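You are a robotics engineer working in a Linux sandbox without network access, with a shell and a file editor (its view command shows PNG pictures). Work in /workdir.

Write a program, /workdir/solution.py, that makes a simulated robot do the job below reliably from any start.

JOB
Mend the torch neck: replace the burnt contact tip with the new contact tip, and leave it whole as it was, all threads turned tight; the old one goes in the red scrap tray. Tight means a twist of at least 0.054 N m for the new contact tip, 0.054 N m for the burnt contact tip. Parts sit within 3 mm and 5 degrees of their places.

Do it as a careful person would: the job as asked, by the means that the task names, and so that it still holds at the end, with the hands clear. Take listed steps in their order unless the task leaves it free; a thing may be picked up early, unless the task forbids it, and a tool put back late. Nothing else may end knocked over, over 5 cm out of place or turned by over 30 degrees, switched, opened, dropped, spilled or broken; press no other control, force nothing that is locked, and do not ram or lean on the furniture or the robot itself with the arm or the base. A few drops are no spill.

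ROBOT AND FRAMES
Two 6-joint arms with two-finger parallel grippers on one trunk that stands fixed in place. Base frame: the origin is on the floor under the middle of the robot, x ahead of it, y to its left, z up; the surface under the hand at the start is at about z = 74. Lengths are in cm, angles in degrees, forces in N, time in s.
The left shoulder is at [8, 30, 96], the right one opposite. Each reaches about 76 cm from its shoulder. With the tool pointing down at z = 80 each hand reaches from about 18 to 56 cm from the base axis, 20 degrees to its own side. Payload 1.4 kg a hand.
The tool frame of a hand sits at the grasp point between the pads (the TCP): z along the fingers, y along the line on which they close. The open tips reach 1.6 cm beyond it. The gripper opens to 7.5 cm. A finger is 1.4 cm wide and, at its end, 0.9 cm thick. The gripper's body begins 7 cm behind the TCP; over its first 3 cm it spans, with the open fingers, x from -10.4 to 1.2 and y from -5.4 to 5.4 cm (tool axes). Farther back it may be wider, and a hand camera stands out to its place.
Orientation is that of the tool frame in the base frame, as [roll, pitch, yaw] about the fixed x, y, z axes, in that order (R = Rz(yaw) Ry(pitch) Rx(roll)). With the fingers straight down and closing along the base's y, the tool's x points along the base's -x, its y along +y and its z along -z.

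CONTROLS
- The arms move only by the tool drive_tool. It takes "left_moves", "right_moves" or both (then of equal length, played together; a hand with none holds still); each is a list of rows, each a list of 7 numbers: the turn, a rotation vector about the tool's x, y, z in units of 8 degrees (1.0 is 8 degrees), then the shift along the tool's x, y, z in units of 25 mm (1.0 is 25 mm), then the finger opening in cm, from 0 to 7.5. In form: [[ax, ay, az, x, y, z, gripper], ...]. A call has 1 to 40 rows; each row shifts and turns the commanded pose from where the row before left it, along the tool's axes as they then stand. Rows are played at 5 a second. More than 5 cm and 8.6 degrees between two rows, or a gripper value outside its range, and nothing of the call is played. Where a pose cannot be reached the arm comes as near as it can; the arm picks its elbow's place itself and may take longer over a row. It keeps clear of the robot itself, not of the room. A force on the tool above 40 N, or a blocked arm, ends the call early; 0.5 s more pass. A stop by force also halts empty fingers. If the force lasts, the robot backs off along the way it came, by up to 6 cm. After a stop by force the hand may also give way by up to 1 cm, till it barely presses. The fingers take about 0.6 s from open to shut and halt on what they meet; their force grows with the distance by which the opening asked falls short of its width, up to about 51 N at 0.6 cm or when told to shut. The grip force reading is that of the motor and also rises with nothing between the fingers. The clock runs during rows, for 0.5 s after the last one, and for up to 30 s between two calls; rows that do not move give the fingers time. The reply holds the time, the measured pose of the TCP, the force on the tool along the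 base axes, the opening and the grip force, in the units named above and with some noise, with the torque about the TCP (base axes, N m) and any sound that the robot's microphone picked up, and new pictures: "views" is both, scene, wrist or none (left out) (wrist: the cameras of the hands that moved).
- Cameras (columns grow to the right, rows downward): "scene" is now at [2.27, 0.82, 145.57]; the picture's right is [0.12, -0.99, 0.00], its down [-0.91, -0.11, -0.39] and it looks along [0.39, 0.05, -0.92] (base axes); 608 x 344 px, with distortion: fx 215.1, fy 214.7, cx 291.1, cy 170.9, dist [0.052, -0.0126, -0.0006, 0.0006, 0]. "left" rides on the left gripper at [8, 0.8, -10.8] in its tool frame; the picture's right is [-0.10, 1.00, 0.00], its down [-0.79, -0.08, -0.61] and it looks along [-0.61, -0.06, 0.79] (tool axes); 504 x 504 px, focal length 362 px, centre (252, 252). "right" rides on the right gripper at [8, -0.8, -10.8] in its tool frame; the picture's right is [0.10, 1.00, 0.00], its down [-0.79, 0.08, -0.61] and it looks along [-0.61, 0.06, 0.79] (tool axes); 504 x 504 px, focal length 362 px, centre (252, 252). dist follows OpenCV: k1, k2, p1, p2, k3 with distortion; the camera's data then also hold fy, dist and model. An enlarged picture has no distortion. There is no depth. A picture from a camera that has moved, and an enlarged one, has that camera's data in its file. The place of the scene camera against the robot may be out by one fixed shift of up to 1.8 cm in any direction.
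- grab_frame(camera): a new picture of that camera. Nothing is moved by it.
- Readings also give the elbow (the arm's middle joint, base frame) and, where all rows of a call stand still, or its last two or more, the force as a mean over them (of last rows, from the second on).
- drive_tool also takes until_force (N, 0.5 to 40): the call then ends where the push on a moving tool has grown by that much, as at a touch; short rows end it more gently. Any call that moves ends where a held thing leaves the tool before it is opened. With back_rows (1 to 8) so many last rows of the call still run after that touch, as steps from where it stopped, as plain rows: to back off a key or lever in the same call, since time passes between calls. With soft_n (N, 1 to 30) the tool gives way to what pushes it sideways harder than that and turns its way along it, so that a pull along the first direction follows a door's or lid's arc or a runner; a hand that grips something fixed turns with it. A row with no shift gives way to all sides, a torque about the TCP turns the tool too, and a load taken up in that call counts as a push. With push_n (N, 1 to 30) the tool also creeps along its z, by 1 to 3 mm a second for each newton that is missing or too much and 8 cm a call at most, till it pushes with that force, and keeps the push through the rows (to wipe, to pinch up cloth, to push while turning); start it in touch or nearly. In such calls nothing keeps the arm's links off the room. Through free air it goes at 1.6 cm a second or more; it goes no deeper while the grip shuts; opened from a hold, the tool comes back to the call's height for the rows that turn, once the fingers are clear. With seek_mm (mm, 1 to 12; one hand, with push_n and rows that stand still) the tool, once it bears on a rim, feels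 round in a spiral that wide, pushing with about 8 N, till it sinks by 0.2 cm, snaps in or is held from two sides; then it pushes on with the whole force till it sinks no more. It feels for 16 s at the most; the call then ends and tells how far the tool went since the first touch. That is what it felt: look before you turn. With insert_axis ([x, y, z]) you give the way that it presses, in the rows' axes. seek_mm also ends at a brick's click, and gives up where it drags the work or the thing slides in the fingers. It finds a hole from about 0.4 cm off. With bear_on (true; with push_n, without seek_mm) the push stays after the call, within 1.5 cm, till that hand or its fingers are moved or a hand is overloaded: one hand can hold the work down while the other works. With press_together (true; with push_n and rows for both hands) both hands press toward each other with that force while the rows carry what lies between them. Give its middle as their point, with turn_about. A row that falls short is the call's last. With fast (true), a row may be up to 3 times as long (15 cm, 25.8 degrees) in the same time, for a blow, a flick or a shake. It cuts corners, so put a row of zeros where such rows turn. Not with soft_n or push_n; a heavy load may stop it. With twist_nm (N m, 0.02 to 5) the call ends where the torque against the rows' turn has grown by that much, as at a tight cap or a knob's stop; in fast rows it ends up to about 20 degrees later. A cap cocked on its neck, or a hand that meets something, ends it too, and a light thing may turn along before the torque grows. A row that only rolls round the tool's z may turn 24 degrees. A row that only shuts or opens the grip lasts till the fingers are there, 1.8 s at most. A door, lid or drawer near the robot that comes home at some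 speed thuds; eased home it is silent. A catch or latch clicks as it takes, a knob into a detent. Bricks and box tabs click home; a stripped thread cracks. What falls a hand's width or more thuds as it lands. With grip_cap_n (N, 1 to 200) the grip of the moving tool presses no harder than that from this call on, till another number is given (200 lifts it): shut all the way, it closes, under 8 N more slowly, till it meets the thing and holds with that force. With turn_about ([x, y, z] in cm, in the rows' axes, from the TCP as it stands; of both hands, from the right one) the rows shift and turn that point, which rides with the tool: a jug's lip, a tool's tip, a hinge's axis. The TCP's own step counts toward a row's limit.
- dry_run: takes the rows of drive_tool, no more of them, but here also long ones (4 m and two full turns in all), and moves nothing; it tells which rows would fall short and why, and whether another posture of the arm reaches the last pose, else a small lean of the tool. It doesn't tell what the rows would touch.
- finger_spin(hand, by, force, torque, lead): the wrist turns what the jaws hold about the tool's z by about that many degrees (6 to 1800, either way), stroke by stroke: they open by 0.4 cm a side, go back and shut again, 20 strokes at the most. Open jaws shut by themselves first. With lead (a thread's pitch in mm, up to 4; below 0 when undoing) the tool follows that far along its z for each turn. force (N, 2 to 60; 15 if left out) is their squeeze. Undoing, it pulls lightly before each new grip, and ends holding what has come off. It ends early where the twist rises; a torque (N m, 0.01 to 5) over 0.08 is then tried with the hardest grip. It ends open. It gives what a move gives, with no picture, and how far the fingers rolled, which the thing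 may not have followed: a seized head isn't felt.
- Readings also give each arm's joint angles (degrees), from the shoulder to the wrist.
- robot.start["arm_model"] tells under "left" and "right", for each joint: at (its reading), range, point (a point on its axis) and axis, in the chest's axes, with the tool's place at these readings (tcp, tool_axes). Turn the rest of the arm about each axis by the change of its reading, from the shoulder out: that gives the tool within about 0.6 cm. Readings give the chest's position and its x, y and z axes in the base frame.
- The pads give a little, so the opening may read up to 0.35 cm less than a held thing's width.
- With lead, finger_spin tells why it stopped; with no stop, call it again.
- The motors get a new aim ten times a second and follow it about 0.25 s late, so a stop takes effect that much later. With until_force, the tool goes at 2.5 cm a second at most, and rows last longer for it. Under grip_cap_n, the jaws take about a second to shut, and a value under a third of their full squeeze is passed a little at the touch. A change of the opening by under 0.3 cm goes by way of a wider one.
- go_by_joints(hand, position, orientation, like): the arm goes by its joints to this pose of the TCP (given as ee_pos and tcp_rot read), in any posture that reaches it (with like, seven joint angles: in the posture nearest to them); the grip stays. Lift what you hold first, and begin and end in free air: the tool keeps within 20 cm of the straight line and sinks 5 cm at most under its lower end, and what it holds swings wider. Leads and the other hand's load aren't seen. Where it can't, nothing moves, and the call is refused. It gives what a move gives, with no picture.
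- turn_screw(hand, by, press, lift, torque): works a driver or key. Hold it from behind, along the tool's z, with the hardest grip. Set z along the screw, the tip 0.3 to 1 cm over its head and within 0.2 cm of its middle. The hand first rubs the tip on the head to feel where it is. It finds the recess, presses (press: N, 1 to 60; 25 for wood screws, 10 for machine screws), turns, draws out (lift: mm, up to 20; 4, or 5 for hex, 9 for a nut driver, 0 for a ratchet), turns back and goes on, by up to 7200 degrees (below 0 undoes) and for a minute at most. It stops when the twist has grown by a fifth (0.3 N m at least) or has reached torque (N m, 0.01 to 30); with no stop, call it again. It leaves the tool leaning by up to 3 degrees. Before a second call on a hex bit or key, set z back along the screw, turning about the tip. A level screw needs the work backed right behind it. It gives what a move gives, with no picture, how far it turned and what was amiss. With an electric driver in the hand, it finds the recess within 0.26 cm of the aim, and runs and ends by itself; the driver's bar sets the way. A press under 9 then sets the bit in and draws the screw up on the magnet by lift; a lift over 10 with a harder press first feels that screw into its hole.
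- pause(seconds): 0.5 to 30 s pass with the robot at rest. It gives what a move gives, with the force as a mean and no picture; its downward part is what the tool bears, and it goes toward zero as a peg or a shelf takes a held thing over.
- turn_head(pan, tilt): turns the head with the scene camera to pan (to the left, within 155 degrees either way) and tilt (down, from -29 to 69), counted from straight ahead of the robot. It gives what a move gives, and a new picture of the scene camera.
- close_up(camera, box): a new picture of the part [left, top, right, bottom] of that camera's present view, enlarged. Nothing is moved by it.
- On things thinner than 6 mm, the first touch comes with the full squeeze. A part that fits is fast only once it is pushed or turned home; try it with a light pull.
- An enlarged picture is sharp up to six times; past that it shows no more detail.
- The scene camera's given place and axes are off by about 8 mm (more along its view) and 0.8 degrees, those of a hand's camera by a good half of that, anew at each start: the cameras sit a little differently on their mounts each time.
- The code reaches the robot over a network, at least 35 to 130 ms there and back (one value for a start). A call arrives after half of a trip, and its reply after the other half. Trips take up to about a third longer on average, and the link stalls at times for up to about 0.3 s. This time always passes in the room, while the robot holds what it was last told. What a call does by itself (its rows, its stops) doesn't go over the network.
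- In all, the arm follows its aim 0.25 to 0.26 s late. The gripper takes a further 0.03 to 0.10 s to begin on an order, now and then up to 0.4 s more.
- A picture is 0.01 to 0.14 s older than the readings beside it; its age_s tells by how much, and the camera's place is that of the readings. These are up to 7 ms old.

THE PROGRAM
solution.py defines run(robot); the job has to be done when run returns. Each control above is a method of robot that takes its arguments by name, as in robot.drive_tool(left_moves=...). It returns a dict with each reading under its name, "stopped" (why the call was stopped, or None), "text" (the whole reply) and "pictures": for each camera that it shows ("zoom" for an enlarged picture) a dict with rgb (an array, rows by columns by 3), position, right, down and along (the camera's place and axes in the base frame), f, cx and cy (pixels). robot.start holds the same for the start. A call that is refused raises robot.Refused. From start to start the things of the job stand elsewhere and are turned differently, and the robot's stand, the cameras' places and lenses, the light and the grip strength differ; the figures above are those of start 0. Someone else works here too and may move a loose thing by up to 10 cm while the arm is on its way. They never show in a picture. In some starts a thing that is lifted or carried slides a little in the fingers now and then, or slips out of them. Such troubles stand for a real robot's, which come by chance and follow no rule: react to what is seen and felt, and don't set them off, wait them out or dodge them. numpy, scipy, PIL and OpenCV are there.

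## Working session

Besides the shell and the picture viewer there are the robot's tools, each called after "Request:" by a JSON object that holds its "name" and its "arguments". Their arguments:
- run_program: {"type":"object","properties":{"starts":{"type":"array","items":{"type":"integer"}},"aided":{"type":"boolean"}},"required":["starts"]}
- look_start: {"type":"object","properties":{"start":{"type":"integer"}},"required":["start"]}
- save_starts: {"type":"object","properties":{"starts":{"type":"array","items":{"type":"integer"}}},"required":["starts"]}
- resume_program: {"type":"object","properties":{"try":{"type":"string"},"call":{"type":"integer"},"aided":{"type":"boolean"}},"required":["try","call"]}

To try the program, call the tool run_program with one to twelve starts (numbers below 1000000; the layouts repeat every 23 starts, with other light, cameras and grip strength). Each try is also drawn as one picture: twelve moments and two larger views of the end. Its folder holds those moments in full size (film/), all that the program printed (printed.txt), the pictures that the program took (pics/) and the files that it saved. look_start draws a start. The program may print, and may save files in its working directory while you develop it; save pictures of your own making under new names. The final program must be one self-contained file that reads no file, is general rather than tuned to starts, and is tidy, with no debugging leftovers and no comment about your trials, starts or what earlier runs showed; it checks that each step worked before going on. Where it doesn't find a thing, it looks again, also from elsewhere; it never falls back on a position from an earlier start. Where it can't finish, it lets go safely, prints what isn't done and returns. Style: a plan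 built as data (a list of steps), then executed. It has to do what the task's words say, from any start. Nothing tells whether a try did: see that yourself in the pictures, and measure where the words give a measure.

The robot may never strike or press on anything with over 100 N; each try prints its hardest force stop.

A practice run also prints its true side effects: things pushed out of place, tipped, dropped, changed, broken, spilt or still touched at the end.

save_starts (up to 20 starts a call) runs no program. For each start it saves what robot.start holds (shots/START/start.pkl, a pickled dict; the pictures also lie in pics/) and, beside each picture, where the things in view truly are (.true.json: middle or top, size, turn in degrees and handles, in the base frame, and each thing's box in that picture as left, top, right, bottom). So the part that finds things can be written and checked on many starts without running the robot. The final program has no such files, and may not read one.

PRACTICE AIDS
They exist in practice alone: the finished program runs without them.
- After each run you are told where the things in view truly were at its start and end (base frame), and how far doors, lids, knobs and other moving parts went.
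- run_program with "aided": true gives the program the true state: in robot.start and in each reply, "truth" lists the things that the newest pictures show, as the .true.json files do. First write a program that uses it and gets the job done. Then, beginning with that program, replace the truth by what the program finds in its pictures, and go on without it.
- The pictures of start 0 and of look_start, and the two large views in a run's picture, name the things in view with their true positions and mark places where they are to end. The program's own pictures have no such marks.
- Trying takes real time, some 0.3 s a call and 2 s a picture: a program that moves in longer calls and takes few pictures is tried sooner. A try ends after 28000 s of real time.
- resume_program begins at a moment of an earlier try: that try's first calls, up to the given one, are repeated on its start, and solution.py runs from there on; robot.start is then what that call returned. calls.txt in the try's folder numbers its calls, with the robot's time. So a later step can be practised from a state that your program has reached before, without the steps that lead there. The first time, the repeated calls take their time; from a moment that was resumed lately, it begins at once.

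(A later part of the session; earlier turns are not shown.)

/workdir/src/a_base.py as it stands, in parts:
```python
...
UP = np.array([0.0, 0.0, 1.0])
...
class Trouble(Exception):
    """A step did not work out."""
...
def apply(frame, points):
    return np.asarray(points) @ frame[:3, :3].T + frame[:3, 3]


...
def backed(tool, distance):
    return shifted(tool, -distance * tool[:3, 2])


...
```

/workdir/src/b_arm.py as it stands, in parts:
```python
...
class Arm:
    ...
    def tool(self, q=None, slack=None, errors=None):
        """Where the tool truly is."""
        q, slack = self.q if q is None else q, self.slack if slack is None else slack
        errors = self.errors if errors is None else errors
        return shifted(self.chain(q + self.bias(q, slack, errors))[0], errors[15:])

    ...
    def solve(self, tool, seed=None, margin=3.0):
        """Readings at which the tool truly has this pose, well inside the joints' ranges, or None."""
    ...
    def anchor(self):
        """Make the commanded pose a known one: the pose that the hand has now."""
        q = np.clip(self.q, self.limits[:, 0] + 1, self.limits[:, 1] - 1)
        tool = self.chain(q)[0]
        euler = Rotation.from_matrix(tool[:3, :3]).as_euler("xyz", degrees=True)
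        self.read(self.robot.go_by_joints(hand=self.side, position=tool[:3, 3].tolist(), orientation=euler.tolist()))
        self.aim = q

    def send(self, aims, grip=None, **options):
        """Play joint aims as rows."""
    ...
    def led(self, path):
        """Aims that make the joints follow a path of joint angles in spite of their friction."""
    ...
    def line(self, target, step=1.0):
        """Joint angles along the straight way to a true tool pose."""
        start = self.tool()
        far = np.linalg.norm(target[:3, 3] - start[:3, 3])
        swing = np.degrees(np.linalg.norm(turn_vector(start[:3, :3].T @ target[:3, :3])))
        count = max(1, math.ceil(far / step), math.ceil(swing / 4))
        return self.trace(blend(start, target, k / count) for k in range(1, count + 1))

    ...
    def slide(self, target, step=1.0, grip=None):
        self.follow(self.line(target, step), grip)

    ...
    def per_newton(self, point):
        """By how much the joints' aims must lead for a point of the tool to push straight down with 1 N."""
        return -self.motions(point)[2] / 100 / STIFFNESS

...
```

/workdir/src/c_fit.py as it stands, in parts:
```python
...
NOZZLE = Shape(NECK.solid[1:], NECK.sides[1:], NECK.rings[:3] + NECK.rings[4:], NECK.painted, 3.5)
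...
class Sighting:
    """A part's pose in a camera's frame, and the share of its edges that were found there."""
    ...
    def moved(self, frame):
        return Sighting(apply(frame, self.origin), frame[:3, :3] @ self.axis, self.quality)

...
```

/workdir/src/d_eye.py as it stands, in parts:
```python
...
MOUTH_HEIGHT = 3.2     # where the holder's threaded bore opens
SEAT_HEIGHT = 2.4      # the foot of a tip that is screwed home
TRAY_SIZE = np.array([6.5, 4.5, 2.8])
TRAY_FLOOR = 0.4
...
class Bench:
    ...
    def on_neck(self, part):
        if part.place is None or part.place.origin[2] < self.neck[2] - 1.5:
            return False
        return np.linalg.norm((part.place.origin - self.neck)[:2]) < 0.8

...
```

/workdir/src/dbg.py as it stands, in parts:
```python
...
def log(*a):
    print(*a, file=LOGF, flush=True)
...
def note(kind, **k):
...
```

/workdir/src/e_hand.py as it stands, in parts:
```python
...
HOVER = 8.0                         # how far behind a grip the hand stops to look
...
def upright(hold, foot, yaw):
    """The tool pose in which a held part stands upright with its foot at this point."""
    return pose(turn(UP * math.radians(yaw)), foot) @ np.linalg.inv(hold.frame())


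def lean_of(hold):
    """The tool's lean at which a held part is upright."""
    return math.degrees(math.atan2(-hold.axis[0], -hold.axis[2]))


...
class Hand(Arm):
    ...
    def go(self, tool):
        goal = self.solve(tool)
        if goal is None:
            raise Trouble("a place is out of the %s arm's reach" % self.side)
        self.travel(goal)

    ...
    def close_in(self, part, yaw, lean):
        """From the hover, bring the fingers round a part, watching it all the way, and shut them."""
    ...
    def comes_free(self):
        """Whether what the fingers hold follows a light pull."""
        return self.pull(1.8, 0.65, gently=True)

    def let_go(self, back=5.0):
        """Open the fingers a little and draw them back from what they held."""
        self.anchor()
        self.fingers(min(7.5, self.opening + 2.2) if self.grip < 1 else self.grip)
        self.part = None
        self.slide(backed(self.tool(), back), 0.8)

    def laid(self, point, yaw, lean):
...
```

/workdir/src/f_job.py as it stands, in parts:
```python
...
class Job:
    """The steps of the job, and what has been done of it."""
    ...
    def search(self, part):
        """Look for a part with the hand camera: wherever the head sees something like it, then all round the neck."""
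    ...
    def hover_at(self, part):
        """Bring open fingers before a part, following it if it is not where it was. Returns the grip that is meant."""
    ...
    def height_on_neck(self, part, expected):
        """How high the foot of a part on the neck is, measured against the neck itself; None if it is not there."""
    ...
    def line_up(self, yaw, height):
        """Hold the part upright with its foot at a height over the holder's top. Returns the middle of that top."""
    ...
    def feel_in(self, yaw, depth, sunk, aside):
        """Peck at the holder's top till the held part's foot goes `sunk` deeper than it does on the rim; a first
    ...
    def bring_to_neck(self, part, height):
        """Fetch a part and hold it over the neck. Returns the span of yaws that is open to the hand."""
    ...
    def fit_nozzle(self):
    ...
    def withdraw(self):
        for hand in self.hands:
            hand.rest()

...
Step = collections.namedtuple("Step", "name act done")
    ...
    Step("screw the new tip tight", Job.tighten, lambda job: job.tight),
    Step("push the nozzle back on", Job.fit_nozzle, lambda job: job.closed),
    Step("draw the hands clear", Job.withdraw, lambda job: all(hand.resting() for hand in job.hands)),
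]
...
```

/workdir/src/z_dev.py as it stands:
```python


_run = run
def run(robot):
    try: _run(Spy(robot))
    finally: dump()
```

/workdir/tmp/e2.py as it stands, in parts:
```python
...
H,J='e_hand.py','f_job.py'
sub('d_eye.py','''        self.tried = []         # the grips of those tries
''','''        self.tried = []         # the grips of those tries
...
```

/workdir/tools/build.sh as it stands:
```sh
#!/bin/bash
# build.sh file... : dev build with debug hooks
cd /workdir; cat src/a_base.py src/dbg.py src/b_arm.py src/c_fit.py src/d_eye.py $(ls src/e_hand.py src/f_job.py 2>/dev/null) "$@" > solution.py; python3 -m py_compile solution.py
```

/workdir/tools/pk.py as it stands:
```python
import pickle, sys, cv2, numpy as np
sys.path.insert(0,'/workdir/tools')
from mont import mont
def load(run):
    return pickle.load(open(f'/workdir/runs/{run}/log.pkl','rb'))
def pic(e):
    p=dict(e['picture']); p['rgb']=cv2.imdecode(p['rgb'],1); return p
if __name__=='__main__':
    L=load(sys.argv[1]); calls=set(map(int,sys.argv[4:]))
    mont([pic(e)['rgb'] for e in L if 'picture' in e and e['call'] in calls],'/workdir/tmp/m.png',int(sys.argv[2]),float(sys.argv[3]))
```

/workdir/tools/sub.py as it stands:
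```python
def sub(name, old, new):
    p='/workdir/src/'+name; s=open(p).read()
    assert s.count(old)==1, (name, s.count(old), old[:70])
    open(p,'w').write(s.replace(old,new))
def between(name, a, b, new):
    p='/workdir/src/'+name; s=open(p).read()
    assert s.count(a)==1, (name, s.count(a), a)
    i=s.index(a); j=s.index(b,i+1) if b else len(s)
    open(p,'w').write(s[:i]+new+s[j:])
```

```bash
cd /workdir; sed -n '/STEP name=start the new tip/,/STEP name=screw/p' runs/038_start200/log.txt | grep -vE "settle" | cut -c1-200 | head -150; grep "TRUE burnt" runs/038_start200/log.txt | tail -2
```

```text
#205 t408 STEP name=start the new tip in its thread
#207 t417 overview
#207 t417 tray tray=[44.25  8.5  45.  ] score=0.7825331091880798
#207 t417 survey name=nozzle likely=[(array([ 29.59, -11.82,  74.  ]), array([0., 0., 1.]), np.float64(0.89))]
#207 t417 survey name=new tip likely=[(array([ 38.53, -17.59,  74.  ]), array([0., 0., 1.]), np.float64(0.82)), (array([ 28.9 , -10.85,  74.59]), array([ 0.74, -0.67,  0.  ]), np.float64(0.52))]
#207 t417 grip name=new tip hand=right yaw=60 lean=45
#211 t430 sight TIP q0.84 s0.89 room [ 38.3  -17.64  73.94] [-0.4 -0.6] tool [ 1.09 -0.23 10.5 ] [-39.8   1.1]
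#214 t434 sight TIP q0.82 s0.93 room [ 38.29 -17.52  73.97] [-0.5 -0.3] tool [ 1.23 -0.51  6.19] [-40.2   1. ]
#216 t438 sight TIP q0.74 s0.93 room [ 38.3  -17.4   74.04] [-0.4  0.2] tool [ 1.22 -0.27  2.6 ] [-40.5   1. ]
#219 t441 sight TIP q0.74 s0.95 room [ 38.29 -17.42  74.01] [-0.5  0.3] tool [1.56 0.06 2.64] [-41.7  -1. ]
#222   TRUE new contact tip [37.6, -17.4, 78.1] tilt 0 yaw -164.0
#223   TRUE new contact tip [37.0, -20.9, 81.8] tilt 1 yaw -164.0
#224 t450 sight TIP q0.82 s0.87 room [ 37.91 -20.97  79.58] [-0.8  1.4] tool [1.59 0.04 2.6 ] [-42.4  -0.9]
#225   TRUE new contact tip [36.6, -12.8, 92.0] tilt 1 yaw -148.0
#227 t455 sight TIP q0.86 s0.87 room [ 37.65 -13.02  89.74] [0.4 1.2] tool [1.63 0.03 2.54] [-43.   -0.7]
#228 t455 sight HOLDER q0.76 s0.89 room [ 37.83 -12.82  84.32] [-0.3 -0. ] tool [ 5.53 -0.18  6.31] [-42.4   0.3]
#229   TRUE new contact tip [36.6, -12.7, 90.1] tilt 2 yaw -147.0
#231   TRUE new contact tip [36.8, -12.8, 90.8] tilt 2 yaw -147.0
#232 t461 sight TIP q0.86 s0.87 room [ 37.88 -12.87  88.58] [-0.9  0. ] tool [1.63 0.02 2.54] [-43.   -0.6]
#233 t461 sight HOLDER q0.78 s0.89 room [ 37.77 -12.75  84.32] [-0.3  0. ] tool [4.72 0.21 5.47] [-42.9  -1.1]
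#236   TRUE new contact tip [36.2, -12.8, 90.0] tilt 2 yaw -145.0
#238   TRUE new contact tip [36.3, -12.7, 90.2] tilt 3 yaw -144.0
#240   TRUE new contact tip [36.2, -12.7, 89.7] tilt 3 yaw -144.0
#240 t472 peck aim=[-0.44 -0.09  0.  ] foot=[-0.53 -0.02 -0.07] rim=-0.25 force=[-1.2 -1.2  3. ]
#241 t472 sight TIP q0.85 s0.84 room [ 37.25 -12.76  87.45] [-0.7 -0.8] tool [1.63 0.01 2.55] [-43.   0.]
#242 t472 sight HOLDER q0.75 s0.91 room [ 37.7  -12.71  84.28] [-0.2 -0. ] tool [ 4.08 -0.39  4.57] [-43.4  -0.6]
#242 t472 off seen=[-0.44 -0.05 -0.03] along=[-0.29  0.91 -0.28]
#244   TRUE new contact tip [36.4, -12.7, 90.4] tilt 3 yaw -144.0
#246   TRUE new contact tip [36.7, -12.6, 89.7] tilt 2 yaw -147.0
#247   TRUE new contact tip [36.9, -12.7, 90.1] tilt 2 yaw -147.0
#249   TRUE new contact tip [36.8, -12.6, 89.7] tilt 2 yaw -146.0
#249 t483 peck aim=[-0.01  0.01  0.  ] foot=[0.02 0.1  0.11] rim=-0.08 force=[-1.1  0.7  0.9]
#250 t483 sight TIP q0.84 s0.84 room [ 37.8  -12.65  87.44] [-0.7  0.2] tool [ 1.78 -0.01  2.67] [-43.5   0.1]
#251 t483 sight HOLDER q0.76 s0.91 room [ 37.67 -12.68  84.28] [-0.2  0. ] tool [4.17 0.15 4.74] [-43.4  -0.4]
#251 t483 off seen=[ 0.13  0.03 -0.04] along=[-0.26  0.92 -0.3 ]
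#253   TRUE new contact tip [36.9, -12.6, 90.2] tilt 2 yaw -146.0
#257   TRUE new contact tip [36.7, -12.7, 89.4] tilt 0 yaw -146.0
#257 t493 peck aim=[-0.06 -0.    0.  ] foot=[-0.11 -0.   -0.24] rim=-0.18 force=[-3.2  0.3  0.8]
#258 t493 sight TIP q0.90 s0.80 room [ 37.67 -12.73  87.16] [-0.1  1.1] tool [ 1.87 -0.03  2.77] [-44.    0.6]
#259 t493 sight HOLDER q0.75 s0.91 room [ 37.7  -12.71  84.28] [-0.2  0.1] tool [ 4.03 -0.09  4.67] [-43.3   0.9]
#259 t493 off seen=[-0.02 -0.02 -0.32] along=[-0.25  0.92 -0.3 ]
#261   TRUE new contact tip [36.8, -12.6, 89.9] tilt 0 yaw -146.0
#263   TRUE new contact tip [36.8, -12.3, 90.1] tilt 1 yaw -146.0
#266   TRUE new contact tip [36.7, -12.1, 89.7] tilt 1 yaw -146.0
#266 t504 peck aim=[-0.09  0.51  0.  ] foot=[-0.13  0.68  0.02] rim=-0.37 force=[-0.6 -0.7  2.1]
#267 t504 sight TIP q0.81 s0.82 room [ 37.62 -12.1   87.45] [ 0.  -0.2] tool [ 1.95 -0.01  2.81] [-44.6   0.2]
#268 t504 sight HOLDER q0.75 s0.92 room [ 37.65 -12.64  84.28] [-0.2  0.1] tool [4.76 0.06 4.37] [-44.8   0.4]
#268 t504 off seen=[-0.03  0.54 -0.04] along=[-0.25  0.93 -0.27]
#270   TRUE new contact tip [36.8, -12.1, 90.3] tilt 1 yaw -146.0
#272   TRUE new contact tip [36.8, -12.5, 90.2] tilt 1 yaw -147.0
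#274   TRUE new contact tip [36.7, -12.5, 89.7] tilt 2 yaw -147.0
#274 t514 peck aim=[-0.12  0.11  0.  ] foot=[-0.2   0.26 -0.1 ] rim=-0.38 force=[-1.1 -0.6  2. ]
#275 t514 sight TIP q0.77 s0.84 room [ 37.57 -12.5   87.43] [1.1 1.2] tool [ 1.96 -0.02  2.8 ] [-44.7   0.2]
#276 t514 sight HOLDER q0.75 s0.91 room [ 37.68 -12.64  84.26] [-0.2  0. ] tool [ 4.49 -0.18  4.7 ] [-44.1   1.8]
#276 t514 off seen=[-0.11  0.14 -0.04] along=[-0.24  0.93 -0.29]
#278   TRUE new contact tip [36.8, -12.5, 90.3] tilt 1 yaw -147.0
#280   TRUE new contact tip [36.8, -12.7, 90.3] tilt 1 yaw -148.0
#283   TRUE new contact tip [36.7, -12.7, 89.4] tilt 0 yaw -148.0
#283 t525 peck aim=[-0.01 -0.15  0.  ] foot=[-0.17  0.01 -0.36] rim=-0.3 force=[-0.1 -0.5  1.5]
#284 t525 sight TIP q0.78 s0.78 room [ 37.69 -12.71  87.17] [-0.3  0.6] tool [ 1.94 -0.12  2.81] [-44.5   2.6]
#285 t525 sight HOLDER q0.75 s0.92 room [ 37.71 -12.72  84.29] [-0.2 -0. ] tool [ 4.16 -0.25  4.63] [-44.1   2.5]
#285 t525 off seen=[-0.01  0.01 -0.33] along=[-0.22  0.93 -0.29]
#287   TRUE new contact tip [36.8, -12.6, 90.0] tilt 0 yaw -147.0
#289   TRUE new contact tip [36.8, -12.1, 90.0] tilt 2 yaw -146.0
#290   TRUE new contact tip [36.8, -12.1, 90.2] tilt 2 yaw -146.0
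#292   TRUE new contact tip [36.7, -12.1, 89.7] tilt 3 yaw -146.0
#292 t536 peck aim=[-0.12  0.71  0.  ] foot=[-0.09  0.67 -0.07] rim=-0.33 force=[-2.5 -0.1  2.4]
#293 t536 sight TIP q0.85 s0.80 room [ 37.6  -12.09  87.44] [ 1.6 -1.1] tool [ 1.96 -0.05  2.82] [-44.6   0.5]
#294 t536 sight HOLDER q0.75 s0.92 room [ 37.71 -12.73  84.26] [-0.2  0.1] tool [ 4.87 -0.14  4.24] [-45.5   2.1]
#294 t536 off seen=[-0.11  0.64 -0.03] along=[-0.24  0.94 -0.25]
#296   TRUE new contact tip [36.8, -12.1, 90.5] tilt 2 yaw -147.0
#298   TRUE new contact tip [36.6, -12.6, 90.3] tilt 0 yaw -146.0
#301   TRUE new contact tip [36.7, -12.7, 89.4] tilt 0 yaw -145.0
#301 t548 peck aim=[-0.06  0.04  0.  ] foot=[-0.09  0.03 -0.33] rim=-0.31 force=[-2.1 -0.8  0.7]
#302 t548 sight TIP q0.84 s0.81 room [ 37.67 -12.72  87.19] [-0.2  0.5] tool [ 1.96 -0.04  2.82] [-44.5   0.6]
#303 t548 sight HOLDER q0.75 s0.91 room [ 37.68 -12.73  84.31] [-0.1  0. ] tool [ 4.18 -0.07  4.65] [-44.2   0.6]
#303 t548 off seen=[-0.01  0.01 -0.32] along=[-0.26  0.92 -0.29]
#305   TRUE new contact tip [36.8, -12.6, 90.2] tilt 1 yaw -145.0
#307   TRUE new contact tip [36.8, -12.4, 90.4] tilt 1 yaw -145.0
#309   TRUE new contact tip [36.6, -12.4, 89.7] tilt 1 yaw -146.0
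#309 t558 peck aim=[-0.17  0.26  0.  ] foot=[-0.17  0.3  -0.08] rim=-0.32 force=[-1.9 -0.4  2.3]
#310 t558 sight TIP q0.80 s0.85 room [ 37.59 -12.44  87.44] [ 0.6 -0.2] tool [ 1.96 -0.04  2.82] [-44.6   0.2]
#311 t558 sight HOLDER q0.75 s0.91 room [ 37.72 -12.72  84.28] [-0.2  0. ] tool [ 4.62 -0.15  4.57] [-44.8   0.9]
#311 t558 off seen=[-0.12  0.27 -0.04] along=[-0.25  0.93 -0.27]
#313   TRUE new contact tip [36.7, -12.4, 90.3] tilt 1 yaw -146.0
#317   TRUE new contact tip [36.6, -12.3, 89.7] tilt 2 yaw -146.0
#317 t568 peck aim=[-0.16  0.4   0.  ] foot=[-0.16  0.43 -0.09] rim=-0.32 force=[-1.7 -0.8  3.8]
#318 t568 sight TIP q0.79 s0.83 room [ 37.57 -12.32  87.44] [ 0.8 -0.6] tool [ 1.95 -0.01  2.83] [-44.5   0.2]
#319 t568 sight HOLDER q0.76 s0.92 room [ 37.7  -12.71  84.27] [-0.2 -0. ] tool [ 4.69 -0.11  4.47] [-45.    1.1]
#319 t568 off seen=[-0.13  0.39 -0.04] along=[-0.25  0.93 -0.27]
#321   TRUE new contact tip [36.8, -12.3, 90.5] tilt 1 yaw -146.0
#323   TRUE new contact tip [36.8, -12.8, 90.1] tilt 1 yaw -146.0
#326   TRUE new contact tip [36.8, -12.8, 89.7] tilt 1 yaw -146.0
#326 t579 peck aim=[-0.02 -0.14  0.  ] foot=[-0.01 -0.13 -0.08] rim=-0.21 force=[-2.3  0.   1.8]
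#327 t579 sight TIP q0.82 s0.87 room [ 37.75 -12.88  87.44] [0.1 1.1] tool [ 1.96 -0.01  2.82] [-44.5   0.1]
#328 t579 sight HOLDER q0.75 s0.91 room [ 37.7  -12.74  84.28] [-0.2  0.1] tool [ 4.28 -0.02  4.98] [-43.9   0.7]
#328 t579 off seen=[ 0.06 -0.14 -0.04] along=[-0.25  0.92 -0.3 ]
#330   TRUE new contact tip [36.9, -12.8, 90.5] tilt 1 yaw -146.0
#332   TRUE new contact tip [36.8, -12.3, 90.5] tilt 2 yaw -127.0
#333   TRUE new contact tip [36.7, -12.3, 90.2] tilt 2 yaw -127.0
#335   TRUE new contact tip [36.6, -12.2, 89.7] tilt 3 yaw -127.0
#335 t590 peck aim=[-0.11  0.23  0.  ] foot=[-0.19  0.37  0.04] rim=-0.11 force=[-1.8 -0.2  2.7]
#336 t590 sight TIP q0.81 s0.82 room [ 37.45 -12.22  87.45] [2.6 1.3] tool [1.94 0.08 3.04] [-45.3  -1.8]
#337 t590 sight HOLDER q0.76 s0.92 room [ 37.63 -12.67  84.28] [-0.2  0.1] tool [ 4.72 -0.06  4.63] [-45.    1.2]
#337 t590 off seen=[-0.18  0.45 -0.03] along=[-0.26  0.93 -0.27]
#339   TRUE new contact tip [36.8, -12.2, 90.6] tilt 2 yaw -127.0
#339 t595 TROUBLE what=the new tip does not go over the holder's top
#342   TRUE new contact tip [36.8, -12.2, 91.3] tilt 1 yaw -127.0
#342 t599 pull aim=0.6 rose=0.81 force=[ 0.3 -0.2 -2.6]
#343   TRUE new contact tip [36.7, -12.2, 95.4] tilt 1 yaw -127.0
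#343 t602 STEP name=start the new tip in its thread
#344 t602 sight TIP q0.78 s0.92 room [ 37.7  -12.2   93.23] [0.6 1.1] tool [1.95 0.07 3.02] [-45.6  -1.5]
#345   TRUE new contact tip [36.8, -12.8, 91.7] tilt 1 yaw -127.0
#347 t606 sight TIP q0.79 s0.91 room [ 37.77 -12.82  89.51] [0.5 0. ] tool [1.94 0.06 3.03] [-45.5  -1.4]
#348 t606 sight HOLDER q0.75 s0.89 room [ 37.76 -12.71  84.33] [-0.3  0.1] tool [5.99 0.13 6.26] [-45.6  -0.6]
#349   TRUE new contact tip [36.8, -12.7, 90.5] tilt 1 yaw -127.0
#351 t610 sight TIP q0.78 s0.91 room [ 37.86 -12.8   88.26] [ 0.4 -0.1] tool [1.94 0.06 3.03] [-45.4  -1.4]
#352 t610 sight HOLDER q0.74 s0.90 room [ 37.77 -12.74  84.35] [-0.3  0.1] tool [5.   0.21 5.47] [-45.6  -0.7]
#355   TRUE new contact tip [36.4, -12.8, 90.5] tilt 1 yaw -124.0
#357   TRUE new contact tip [36.3, -12.8, 89.7] tilt 1 yaw -125.0
#357 t618 peck aim=[-0.44 -0.1   0.  ] foot=[-0.56 -0.11 -0.1 ] rim=-0.25 force=[-1.2  0.1  2. ]
#358 t618 sight TIP q0.80 s0.89 room [ 37.21 -12.84  87.45] [ 0.6 -0.3] tool [1.94 0.05 3.03] [-45.5  -1.1]
#359 t618 sight HOLDER q0.76 s0.92 room [ 37.65 -12.74  84.28] [-0.1  0.2] tool [ 4.48 -0.37  4.92] [-45.8  -0.5]
#359 t618 off seen=[-0.44 -0.1  -0.04] along=[-0.29  0.92 -0.25]
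#361   TRUE new contact tip [36.4, -12.8, 90.2] tilt 0 yaw -125.0
#363   TRUE new contact tip [36.8, -12.7, 90.2] tilt 1 yaw -125.0
#365   TRUE new contact tip [36.7, -12.7, 89.4] tilt 0 yaw -127.0
#365 t627 peck aim=[-0.07  0.01  0.  ] foot=[-0.1   0.02 -0.34] rim=-0.1 force=[-0.7 -0.5  1. ]
#367 t632 turned foot=[-0.04 -0.15  2.88] force=[-8.6 -4.1  9.4]
#368 t634 pull aim=0.6 rose=0.21 force=[ 10.5   5.2 -12.8]
#373 t639 sight TIP q0.76 s0.81 room [ 37.72 -12.98  87.32] [ 0.1 -0.2] tool [2.27 0.05 7.06] [-46.3  -1.2]
#374 t639 sight HOLDER q0.83 s0.90 room [ 37.7  -13.    84.46] [0.5 0.1] tool [4.6  0.1  8.72] [-46.6  -1.1]
#374 t639 height name=new tip height=2.899649413639904 plain=[-0.05 -0.19  2.92]
#374 t639 STEP name=screw the new tip tight
#200   TRUE burnt contact tip [43.6, 9.2, 76.9] tilt 7 yaw -169.0
#203   TRUE burnt contact tip [43.8, 9.4, 76.5] tilt 0 yaw -170.0
```

```bash
cd /workdir; cat > tmp/offs.py <<'E'
import glob,re,numpy as np
rows=[]
for f in sorted(glob.glob('/workdir/runs/03[1-9]*/log.txt')):
    step='';tz=None;pk=None
    for l in open(f):
        if 'STEP' in l: step=l.split('name=')[1].strip()
        m=re.search(r'TRUE new contact tip \[(.*?)\]',l)
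        if m: tz=eval(m.group(1))[2]
        if ' peck ' in l: pk=l
        m=re.search(r'off seen=\[(.*?)\] along=\[(.*?)\]',l)
        if m:
            o,a=[np.array(x.split(),float) for x in m.groups()]
            rows.append((f.split('/')[-2],step[:9],tz,o,a))
tip=[r for r in rows if r[1].startswith('start')]
print(len(rows),len(tip))
z=np.array([r[3][2] for r in tip]);print(np.histogram(z,np.arange(-0.5,0.35,0.05)))
for r in tip:
    if r[3][2]<-0.13: print(r[0],r[2],r[3],r[4])
print('nozzle')
for r in rows:
    if not r[1].startswith('start'): print(r[0],r[3],r[4])
E
python3 tmp/offs.py; grep -n "def feel_in" -A 26 src/f_job.py; grep -n "def fit_nozzle" -A 32 src/f_job.py
```

```text
78 78
(array([ 0,  0,  0,  3,  0,  0,  1,  8, 25, 39,  2,  0,  0,  0,  0,  0]), array([-5.00000000e-01, -4.50000000e-01, -4.00000000e-01, -3.50000000e-01,
       -3.00000000e-01, -2.50000000e-01, -2.00000000e-01, -1.50000000e-01,
       -1.00000000e-01, -5.00000000e-02, -1.11022302e-16,  5.00000000e-02,
        1.00000000e-01,  1.50000000e-01,  2.00000000e-01,  2.50000000e-01,
        3.00000000e-01]))
036_start114 None [-0.43 -0.14 -0.18] [-0.1   0.64 -0.77]
036_start120 None [-0.44 -0.09 -0.14] [-0.11  0.61 -0.78]
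038_start200 89.4 [-0.02 -0.02 -0.32] [-0.25  0.92 -0.3 ]
038_start200 89.4 [-0.01  0.01 -0.33] [-0.22  0.93 -0.29]
038_start200 89.4 [-0.01  0.01 -0.32] [-0.26  0.92 -0.29]
nozzle
418:    def feel_in(self, yaw, depth, sunk, aside):
419-        """Peck at the holder's top till the held part's foot goes `sunk` deeper than it does on the rim; a first
420-        peck `aside` gauges that rim. Returns the point at which the foot went in."""
421-        hand = self.hand
422-        mouth = self.line_up(yaw, 0.8)
423-        aim, rests = mouth + aside * heading(yaw + 90), []
424-        for shift in PECKS:
425-            over = self.peck(aim, yaw, depth)
426-            level = apply(hand.tool(), hand.hold.origin)[2]
427-            rim = np.median([apply(tool, hand.hold.origin)[2] for tool in rests] or [mouth[2] - 0.25])
428-            note("peck", aim=aim - mouth, foot=apply(hand.tool(), hand.hold.origin) - mouth, rim=round(rim - mouth[2], 2), force=hand.force)
429-            if level < rim - sunk and (rests or not aside):
430-                return aim
431-            rests.append(hand.tool())
432-            hand.check_hold()
433-            # A picture tells little along the camera's ray; that the foot rests on the rim makes up for it.
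434-            foot = apply(hand.tool(), hand.hold.origin)
435-            off, along = foot - self.mouth(), unit(foot - hand.camera()[:3, 3])
436-            note("off", seen=off, along=along)
437-            off -= along * off[2] * along[2] / (along[2] ** 2 + 0.07)
438-            start = apply(over, hand.hold.origin)
439-            aim = start + hand.shoulder_way(hand.hold.origin)[0] * (mouth - start)[2]
440-            aim[:2] += shift * unit(along[:2]) - off[:2]
441-            hand.bob(hand.hold.origin, foot[2] + 0.75)
442-        raise Trouble("the %s does not go over the holder's top" % hand.part.name)
443-
444-    def bring_to_neck(self, part, height):
582:    def fit_nozzle(self):
583-        bench, nozzle = self.bench, self.bench.nozzle
584-        yaw = self.bring_to_neck(nozzle, 8)[1]
585-        hand = self.hand
586-        hand.slide(upright(hand.hold, self.line_up(yaw, 4.1) + 0.9 * UP, yaw), 0.4)
587-        neck = self.feel_in(yaw, depth=1.4, sunk=0.5, aside=0) - MOUTH_HEIGHT * UP
588-        aims = hand.led(hand.line(upright(hand.hold, neck, yaw), 0.25))
589-        aims += [aims[-1] + force * hand.per_newton(hand.hold.origin) for force in range(2, 33, 2)]
590-        snapped = False
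591-        for first in range(0, len(aims), 2):
592-            hand.send(aims[first:first + 2])
593-            height = (apply(hand.tool(), hand.hold.origin) - neck)[2]
594-            note("push", foot=apply(hand.tool(), hand.hold.origin) - neck, force=hand.force, tilt=np.degrees(hand.hold.moved(hand.tool()).axis[:2]))
595-            if snapped or hand.force[2] > 32:
596-                break
597-            snapped = "snap" in hand.reply["text"] and height < 0.6
598-        hand.anchor()
599-        tool = hand.tool()
600-        if hand.comes_free():
601-            hand.slide(shifted(tool, (8 - height) * UP), 0.5)
602-            raise Trouble("the nozzle does not snap on")
603-        nozzle.place = Sighting(bench.neck, UP)
604-        hand.let_go(HOVER)
605-        height = self.height_on_neck(nozzle, 0)
606-        if height is None or height > (0.25 if snapped else 0.12):
607-            raise Trouble("the nozzle is not home")
608-        self.closed = True
609-
610-    def withdraw(self):
611-        for hand in self.hands:
612-            hand.rest()
613-
614-    # -- after trouble
```

```bash
cd /workdir; cat tools/sub.py; grep -h "height name=nozzle" runs/03*/log.txt | sed 's/.*height=\([^ ]*\).*/\1/' | python3 -c "
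import sys,numpy as np
v=np.array([float(x) for x in sys.stdin]);print(len(v),np.round(np.sort(v),2))"
python3 - <<'E'
import glob,re,numpy as np,collections
c=collections.Counter()
for f in sorted(glob.glob('/workdir/runs/03[1-9]*/log.txt')):
    lean=None;pushed=False
    for l in open(f):
        m=re.search(r'sight NOZZLE .* tool \[.*?\] \[\s*(\S+)',l)
        if m and not pushed: lean=m.group(1)
        if ' push ' in l: pushed=True
        if pushed and ('snap' in l or 'blocked' in l) and '!!' in l:
            c[round(-float(lean)/5)*5,'snap' if 'snap' in l else 'blocked']+=1;pushed=False
print(sorted(c.items()))
E
grep -n "let_go" src/*.py | grep -v z_; cat tmp/mock.py | head -70
```

```text
def sub(name, old, new):
    p='/workdir/src/'+name; s=open(p).read()
    assert s.count(old)==1, (name, s.count(old), old[:70])
    open(p,'w').write(s.replace(old,new))
def between(name, a, b, new):
    p='/workdir/src/'+name; s=open(p).read()
    assert s.count(a)==1, (name, s.count(a), a)
    i=s.index(a); j=s.index(b,i+1) if b else len(s)
    open(p,'w').write(s[:i]+new+s[j:])
58 [-0.15 -0.12 -0.12 -0.12 -0.12 -0.11 -0.09 -0.09 -0.09 -0.09 -0.08 -0.08
 -0.08 -0.08 -0.07 -0.07 -0.06 -0.06 -0.06 -0.06 -0.06 -0.05 -0.05 -0.05
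 -0.05 -0.05 -0.04 -0.04 -0.04 -0.04 -0.04 -0.04 -0.04 -0.04 -0.03 -0.03
 -0.03 -0.02 -0.02 -0.01 -0.01 -0.01 -0.01 -0.   -0.    0.    0.    0.01
  0.01  0.03  0.03  0.04  0.05  0.07  0.09  0.1   0.19  0.21]
[((15, 'snap'), 41), ((20, 'snap'), 6), ((30, 'snap'), 3), ((35, 'snap'), 3), ((40, 'snap'), 2), ((50, 'blocked'), 2), ((50, 'snap'), 3), ((55, 'blocked'), 2)]
src/e_hand.py:405:    def let_go(self, back=5.0):
src/f_job.py:272:        hand.let_go()
src/f_job.py:316:        hand.let_go()
src/f_job.py:516:        hand.let_go(HOVER)
src/f_job.py:562:        hand.let_go(4)
src/f_job.py:579:                    return hand.let_go()
src/f_job.py:604:        hand.let_go(HOVER)
src/f_job.py:634:            hand.let_go(4)
# a kinematic mock: ideal arms, the head picture of a logged run, and sightings made up from a little world model
import sys;sys.path[:0]=['/workdir/tmp','/workdir/tools','/workdir']
from pk import *;from off import *
import solution as S, numpy as np, math
from scipy.spatial.transform import Rotation
run=sys.argv[1] if len(sys.argv)>1 else '032_start0';n=int(run.split('start')[1])%23
L=load(run);OV=[pic(e) for e in L if e['kind']=='overview']
class Mock:
    class Refused(Exception): pass
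    def __init__(s):
        s.start=start(n);s.r={k:v for k,v in s.start.items() if k not in('pictures','truth')};s.r['text']='';s.r['stopped']=None
        s.arm={h:S.Arm(s,h) for h in('left','right')};s.T={h:a.chain(a.q)[0] for h,a in s.arm.items()};s.calls=0
    def out(s,**p):
        s.calls+=1
        for h,a in s.arm.items():
            T=s.T[h];q=a.invert(T,a.q);a.q=a.q if q is None else q
            s.r[h+'_ee_pos']=T[:3,3].tolist();s.r[h+'_tcp_rot']=Rotation.from_matrix(T[:3,:3]).as_euler('xyz',degrees=True).tolist()
            j=np.zeros(7);j[S.JOINTS]=a.q;s.r[h+'_joint angles']=j.tolist()
        return dict(s.r,pictures=p)
    def drive_tool(s,**k):
        for h in s.arm:
            for r in k.get(h+'_moves',[]):
                s.T[h]=s.T[h]@S.pose(S.turn(np.radians(np.array(r[:3])*8)),np.array(r[3:6])*2.5);s.r[h+'_opening']=max(r[6],s.width())
                a=s.arm[h];q=a.invert(s.T[h],a.q);a.q=a.q if q is None else q
        return s.out()
    def width(s): return 0
    def go_by_joints(s,hand,position,orientation):
        s.T[hand]=S.pose(Rotation.from_euler('xyz',orientation,degrees=True).as_matrix(),position);return s.out()
    def pause(s,seconds): return s.out()
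    def turn_head(s,**k): return s.out(scene=s.start['pictures']['scene'])
    def grab_frame(s,camera): return s.out(**{camera:s.start['pictures'][camera]})
    def close_up(s,camera,box): return s.out(zoom=OV[0] if camera=='scene' else s.start['pictures'][camera])
if __name__=='__main__':
    m=Mock();S.ATTEMPTS=1;S.run(m);print(m.calls,'calls')
    # second pass: pretend that sightings agree with what is expected
    m=Mock();S.ATTEMPTS=3;jobs=[];init=S.Job.__init__
    def I(s,r): init(s,r);jobs.append(s)
    S.Job.__init__=I
    S.Hand.calibrate=lambda s:setattr(s,'calibrated',True)
    S.Hand.sight=lambda s,shape,colour,guess,*a:S.Sighting(guess.origin.copy(),guess.axis,.9)
    S.Hand.examine=lambda s,part,*a:part.place
    S.Hand.check_grip=lambda s,part:None
    S.Job.look_at_tray=lambda s:None
    m.width=lambda:1.2
    free=iter([True]+[False]*99);S.Hand.comes_free=lambda s:next(free)
    S.Job.survey=lambda s,p=None,f=S.Job.survey:f(s,p) if p else None
    S.Job.feel_in=lambda s,*a,f=S.Job.feel_in,**k:s.bench.neck+3.2*S.UP
    S.Job.stroke=lambda s,*a,f=S.Job.stroke:f(s,*a)*0+.2
    S.run(m);print(m.calls,'calls')
    J=jobs[-1];B=J.bench
    for part in (B.burnt,B.nozzle):
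        part.place=S.Sighting(B.neck*[1,1,0]+[-4,-2,74+part.shape.radius],S.heading(-40),.9);J.cramped=part;J.make_room();print('dragged to',part.middle()-B.neck)
    B.new.place=None;J.cramped=B.new;J.make_room();print('moved to',B.nozzle.middle()-B.neck)
```

```bash
cd /workdir; python3 - <<'E'
import sys;sys.path.insert(0,'tools')
from sub import *
sub('f_job.py','''            note("off", seen=off, along=along)
''','''            note("off", seen=off, along=along)
            if off[2] < -sunk - 0.08 and np.linalg.norm(off[:2]) < 0.2:    # a part that slides in the fingers spoils the gauge
                return aim
''')
between('f_job.py','    def fit_nozzle(self):','    def withdraw(self):','''    def set_nozzle(self):
        """Set the nozzle over the holder. A hand that holds it from the side is too soft to push it home, and lets go."""
        nozzle = self.bench.nozzle
        yaw = self.bring_to_neck(nozzle, 8)[1]
        hand = self.hand
        hand.slide(upright(hand.hold, self.line_up(yaw, 4.1) + 0.9 * UP, yaw), 0.4)
        foot = self.feel_in(yaw, depth=1.4, sunk=0.5, aside=0) + (LOOSE_HEIGHT - MOUTH_HEIGHT) * UP
        nozzle.place = Sighting(foot, UP)
        if lean_of(hand.hold) > 48:
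            hand.slide(upright(hand.hold, foot, yaw), 0.25)
            hand.let_go(HOVER)

    def push_nozzle(self):
        bench, nozzle = self.bench, self.bench.nozzle
        if self.hand.part is not nozzle:
            hand, yaw, lean = self.hover_at(nozzle)
            hand.close_in(nozzle, yaw, lean)
        hand, home = self.hand, np.r_[nozzle.place.origin[:2], bench.neck[2]]
        aims = hand.led(hand.line(upright(hand.hold, home, hand.yaw()), 0.25))
        aims += [aims[-1] + force * hand.per_newton(hand.hold.origin) for force in range(2, 33, 2)]
        snapped = False
        for first in range(0, len(aims), 2):
            hand.send(aims[first:first + 2])
            note("push", foot=apply(hand.tool(), hand.hold.origin) - home, force=hand.force, tilt=np.degrees(hand.hold.moved(hand.tool()).axis[:2]))
            if snapped or hand.force[2] > 32:
                break
            snapped = "snap" in hand.reply["text"] and (apply(hand.tool(), hand.hold.origin) - home)[2] < 0.6
        hand.anchor()
        if hand.comes_free():
            raise Trouble("the nozzle does not snap on")
        nozzle.place = Sighting(bench.neck, UP)
        hand.let_go(HOVER)
        height = self.height_on_neck(nozzle, 0)
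        if height is None or height > (0.25 if snapped else 0.12):
            raise Trouble("the nozzle is not home")
        self.closed = True

''')
sub('f_job.py','''    Step("push the nozzle back on", Job.fit_nozzle, lambda job: job.closed),
''','''    Step("set the nozzle on the neck", Job.set_nozzle, lambda job: job.bench.on_neck(job.bench.nozzle)),
    Step("push the nozzle home", Job.push_nozzle, lambda job: job.closed),
''')
sub('d_eye.py','''TRAY_SIZE =''','''LOOSE_HEIGHT = 0.5     # the foot of a nozzle that has not been pushed home
TRAY_SIZE =''')
sub('e_hand.py','''        """Open the fingers a little and draw them back from what they held."""''','''        """Open the fingers a little and draw them back from what they held, as far as the arm reaches."""''')
sub('e_hand.py','''        self.slide(backed(self.tool(), back), 0.8)
''','''        tools = [backed(self.tool(), far) for far in np.arange(back, -0.5, -1)]
        self.slide(next((tool for tool in tools if self.solve(tool, self.q, margin=1) is not None), tools[-1]), 0.8)
''')
E
grep -n "def recover" -A 26 src/f_job.py; grep -n "def hover_at" -A 32 src/f_job.py
```

```text
627:    def recover(self):
628-        """Get the hand clear, keeping only a part that is loose in it, and look at the bench anew."""
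629-        hand = self.hand
630-        if hand is None:
631-            return
632-        hand.read(self.robot.pause(seconds=1.0))
633-        hand.anchor()
634-        part = hand.part
635-        if part is not None and hand.opening > 0.5:
636-            part.place = hand.hold.moved(hand.tool())
637-            if not self.bench.on_neck(part) or hand.comes_free():
638-                level = self.bench.neck[2] + 8 if self.bench.on_neck(part) else TABLE + 5
639-                lift = max(0, level - part.place.origin[2])
640-                part.place = None
641-                return hand.slide(shifted(hand.tool(), lift * UP), 0.5)
642-        elif part is not None:
643-            part.place = hand.part = None
644-        if hand.grip < 1 or hand.clearance(hand.q) < 2:
645-            hand.let_go(4)
646-        self.look_at_neck()
647-        self.survey()
648-
649-
650-Step = collections.namedtuple("Step", "name act done")
651-PLAN = [
652-    Step("find the torch neck and the scrap tray", Job.look_round, lambda job: job.hand is not None),
653-    Step("calibrate the hand on the neck", Job.calibrate, lambda job: job.hand.calibrated),
180:    def hover_at(self, part):
181-        """Bring open fingers before a part, following it if it is not where it was. Returns the grip that is meant."""
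182-        bench, seen = self.bench, self.bench.on_neck(part)
183-        for _ in range(5):
184-            if not seen:
185-                self.survey()
186-                if part.place is None or part.doubted:
187-                    self.search(part)
188-            if part is bench.burnt and bench.in_tray(part.middle()):
189-                raise Trouble("the burnt tip is in the scrap tray already")
190-            part.doubted, guess, grip = True, part.place, self.choose_grip(part)
191-            if not bench.on_neck(part) and (grip is None or len(part.tried) > 2):
192-                self.cramped = part
193-            if grip is None or self.cramped is part:
194-                raise Trouble("there is no way to grip the %s where it is" % part.name)
195-            hand, yaw, lean = grip
196-            self.use(hand)
197-            part.tried.append(grip)
198-            hand.fingers(2 * part.shape.radius + 2.2, grip_cap_n=200)
199-            hand.go(backed(grip_pose(part, yaw, lean), HOVER))
200-            if bench.on_neck(part):
201-                part.place = hand.sight(part.shape, part.colour, guess, 2.5, 3)
202-                if part.place is None:
203-                    raise Trouble("the %s is not to be seen on the neck" % part.name)
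204-            else:
205-                part.place = hand.examine(part, part.middle(), 12)
206-            seen = part.place is not None
207-            if seen and np.linalg.norm(part.place.origin - guess.origin) < 1.5 and angle(part.place.axis, guess.axis) < 15:
208-                return grip
209-            note("ELSEWHERE", name=part.name, guess=guess.origin, found=part.place and part.place.origin)
210-            part.tried.pop()
211-        raise Trouble("the %s is not where it seems to be" % part.name)
212-
```

```bash
cd /workdir; python3 - <<'E'
import sys;sys.path.insert(0,'tools')
from sub import *
sub('f_job.py','''            hand.slide(upright(hand.hold, foot, yaw), 0.25)
''','''            hand.slide(upright(hand.hold, foot + 0.4 * UP, yaw), 0.25)
''')
E
bash tools/build.sh src/z_dev.py; cd tmp; python3 smoke.py | tail -4; timeout 550 python3 mock.py 2>&1 | tail -12
```

```text
undefined set()
attrs {'astype', 'T', 'tolist'}
unused ['state', 'truth'] []
ok
Trouble: the right hand's views of the neck and of its fingers don't agree
Not done: calibrate the hand on the neck; take the nozzle off; unscrew the burnt tip; put the burnt tip in the scrap tray; start the new tip in its thread; screw the new tip tight; push the nozzle home
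41 calls
Trouble: the new tip is not to be seen
Done: the new tip is tight, the nozzle is on, and the burnt tip is in the scrap tray.
149 calls
dragged to [-7.52 -8.04 -9.81]
dragged to [ 2.44 -5.62 -9.16]
moved to [-10.    -0.    -9.89]
```

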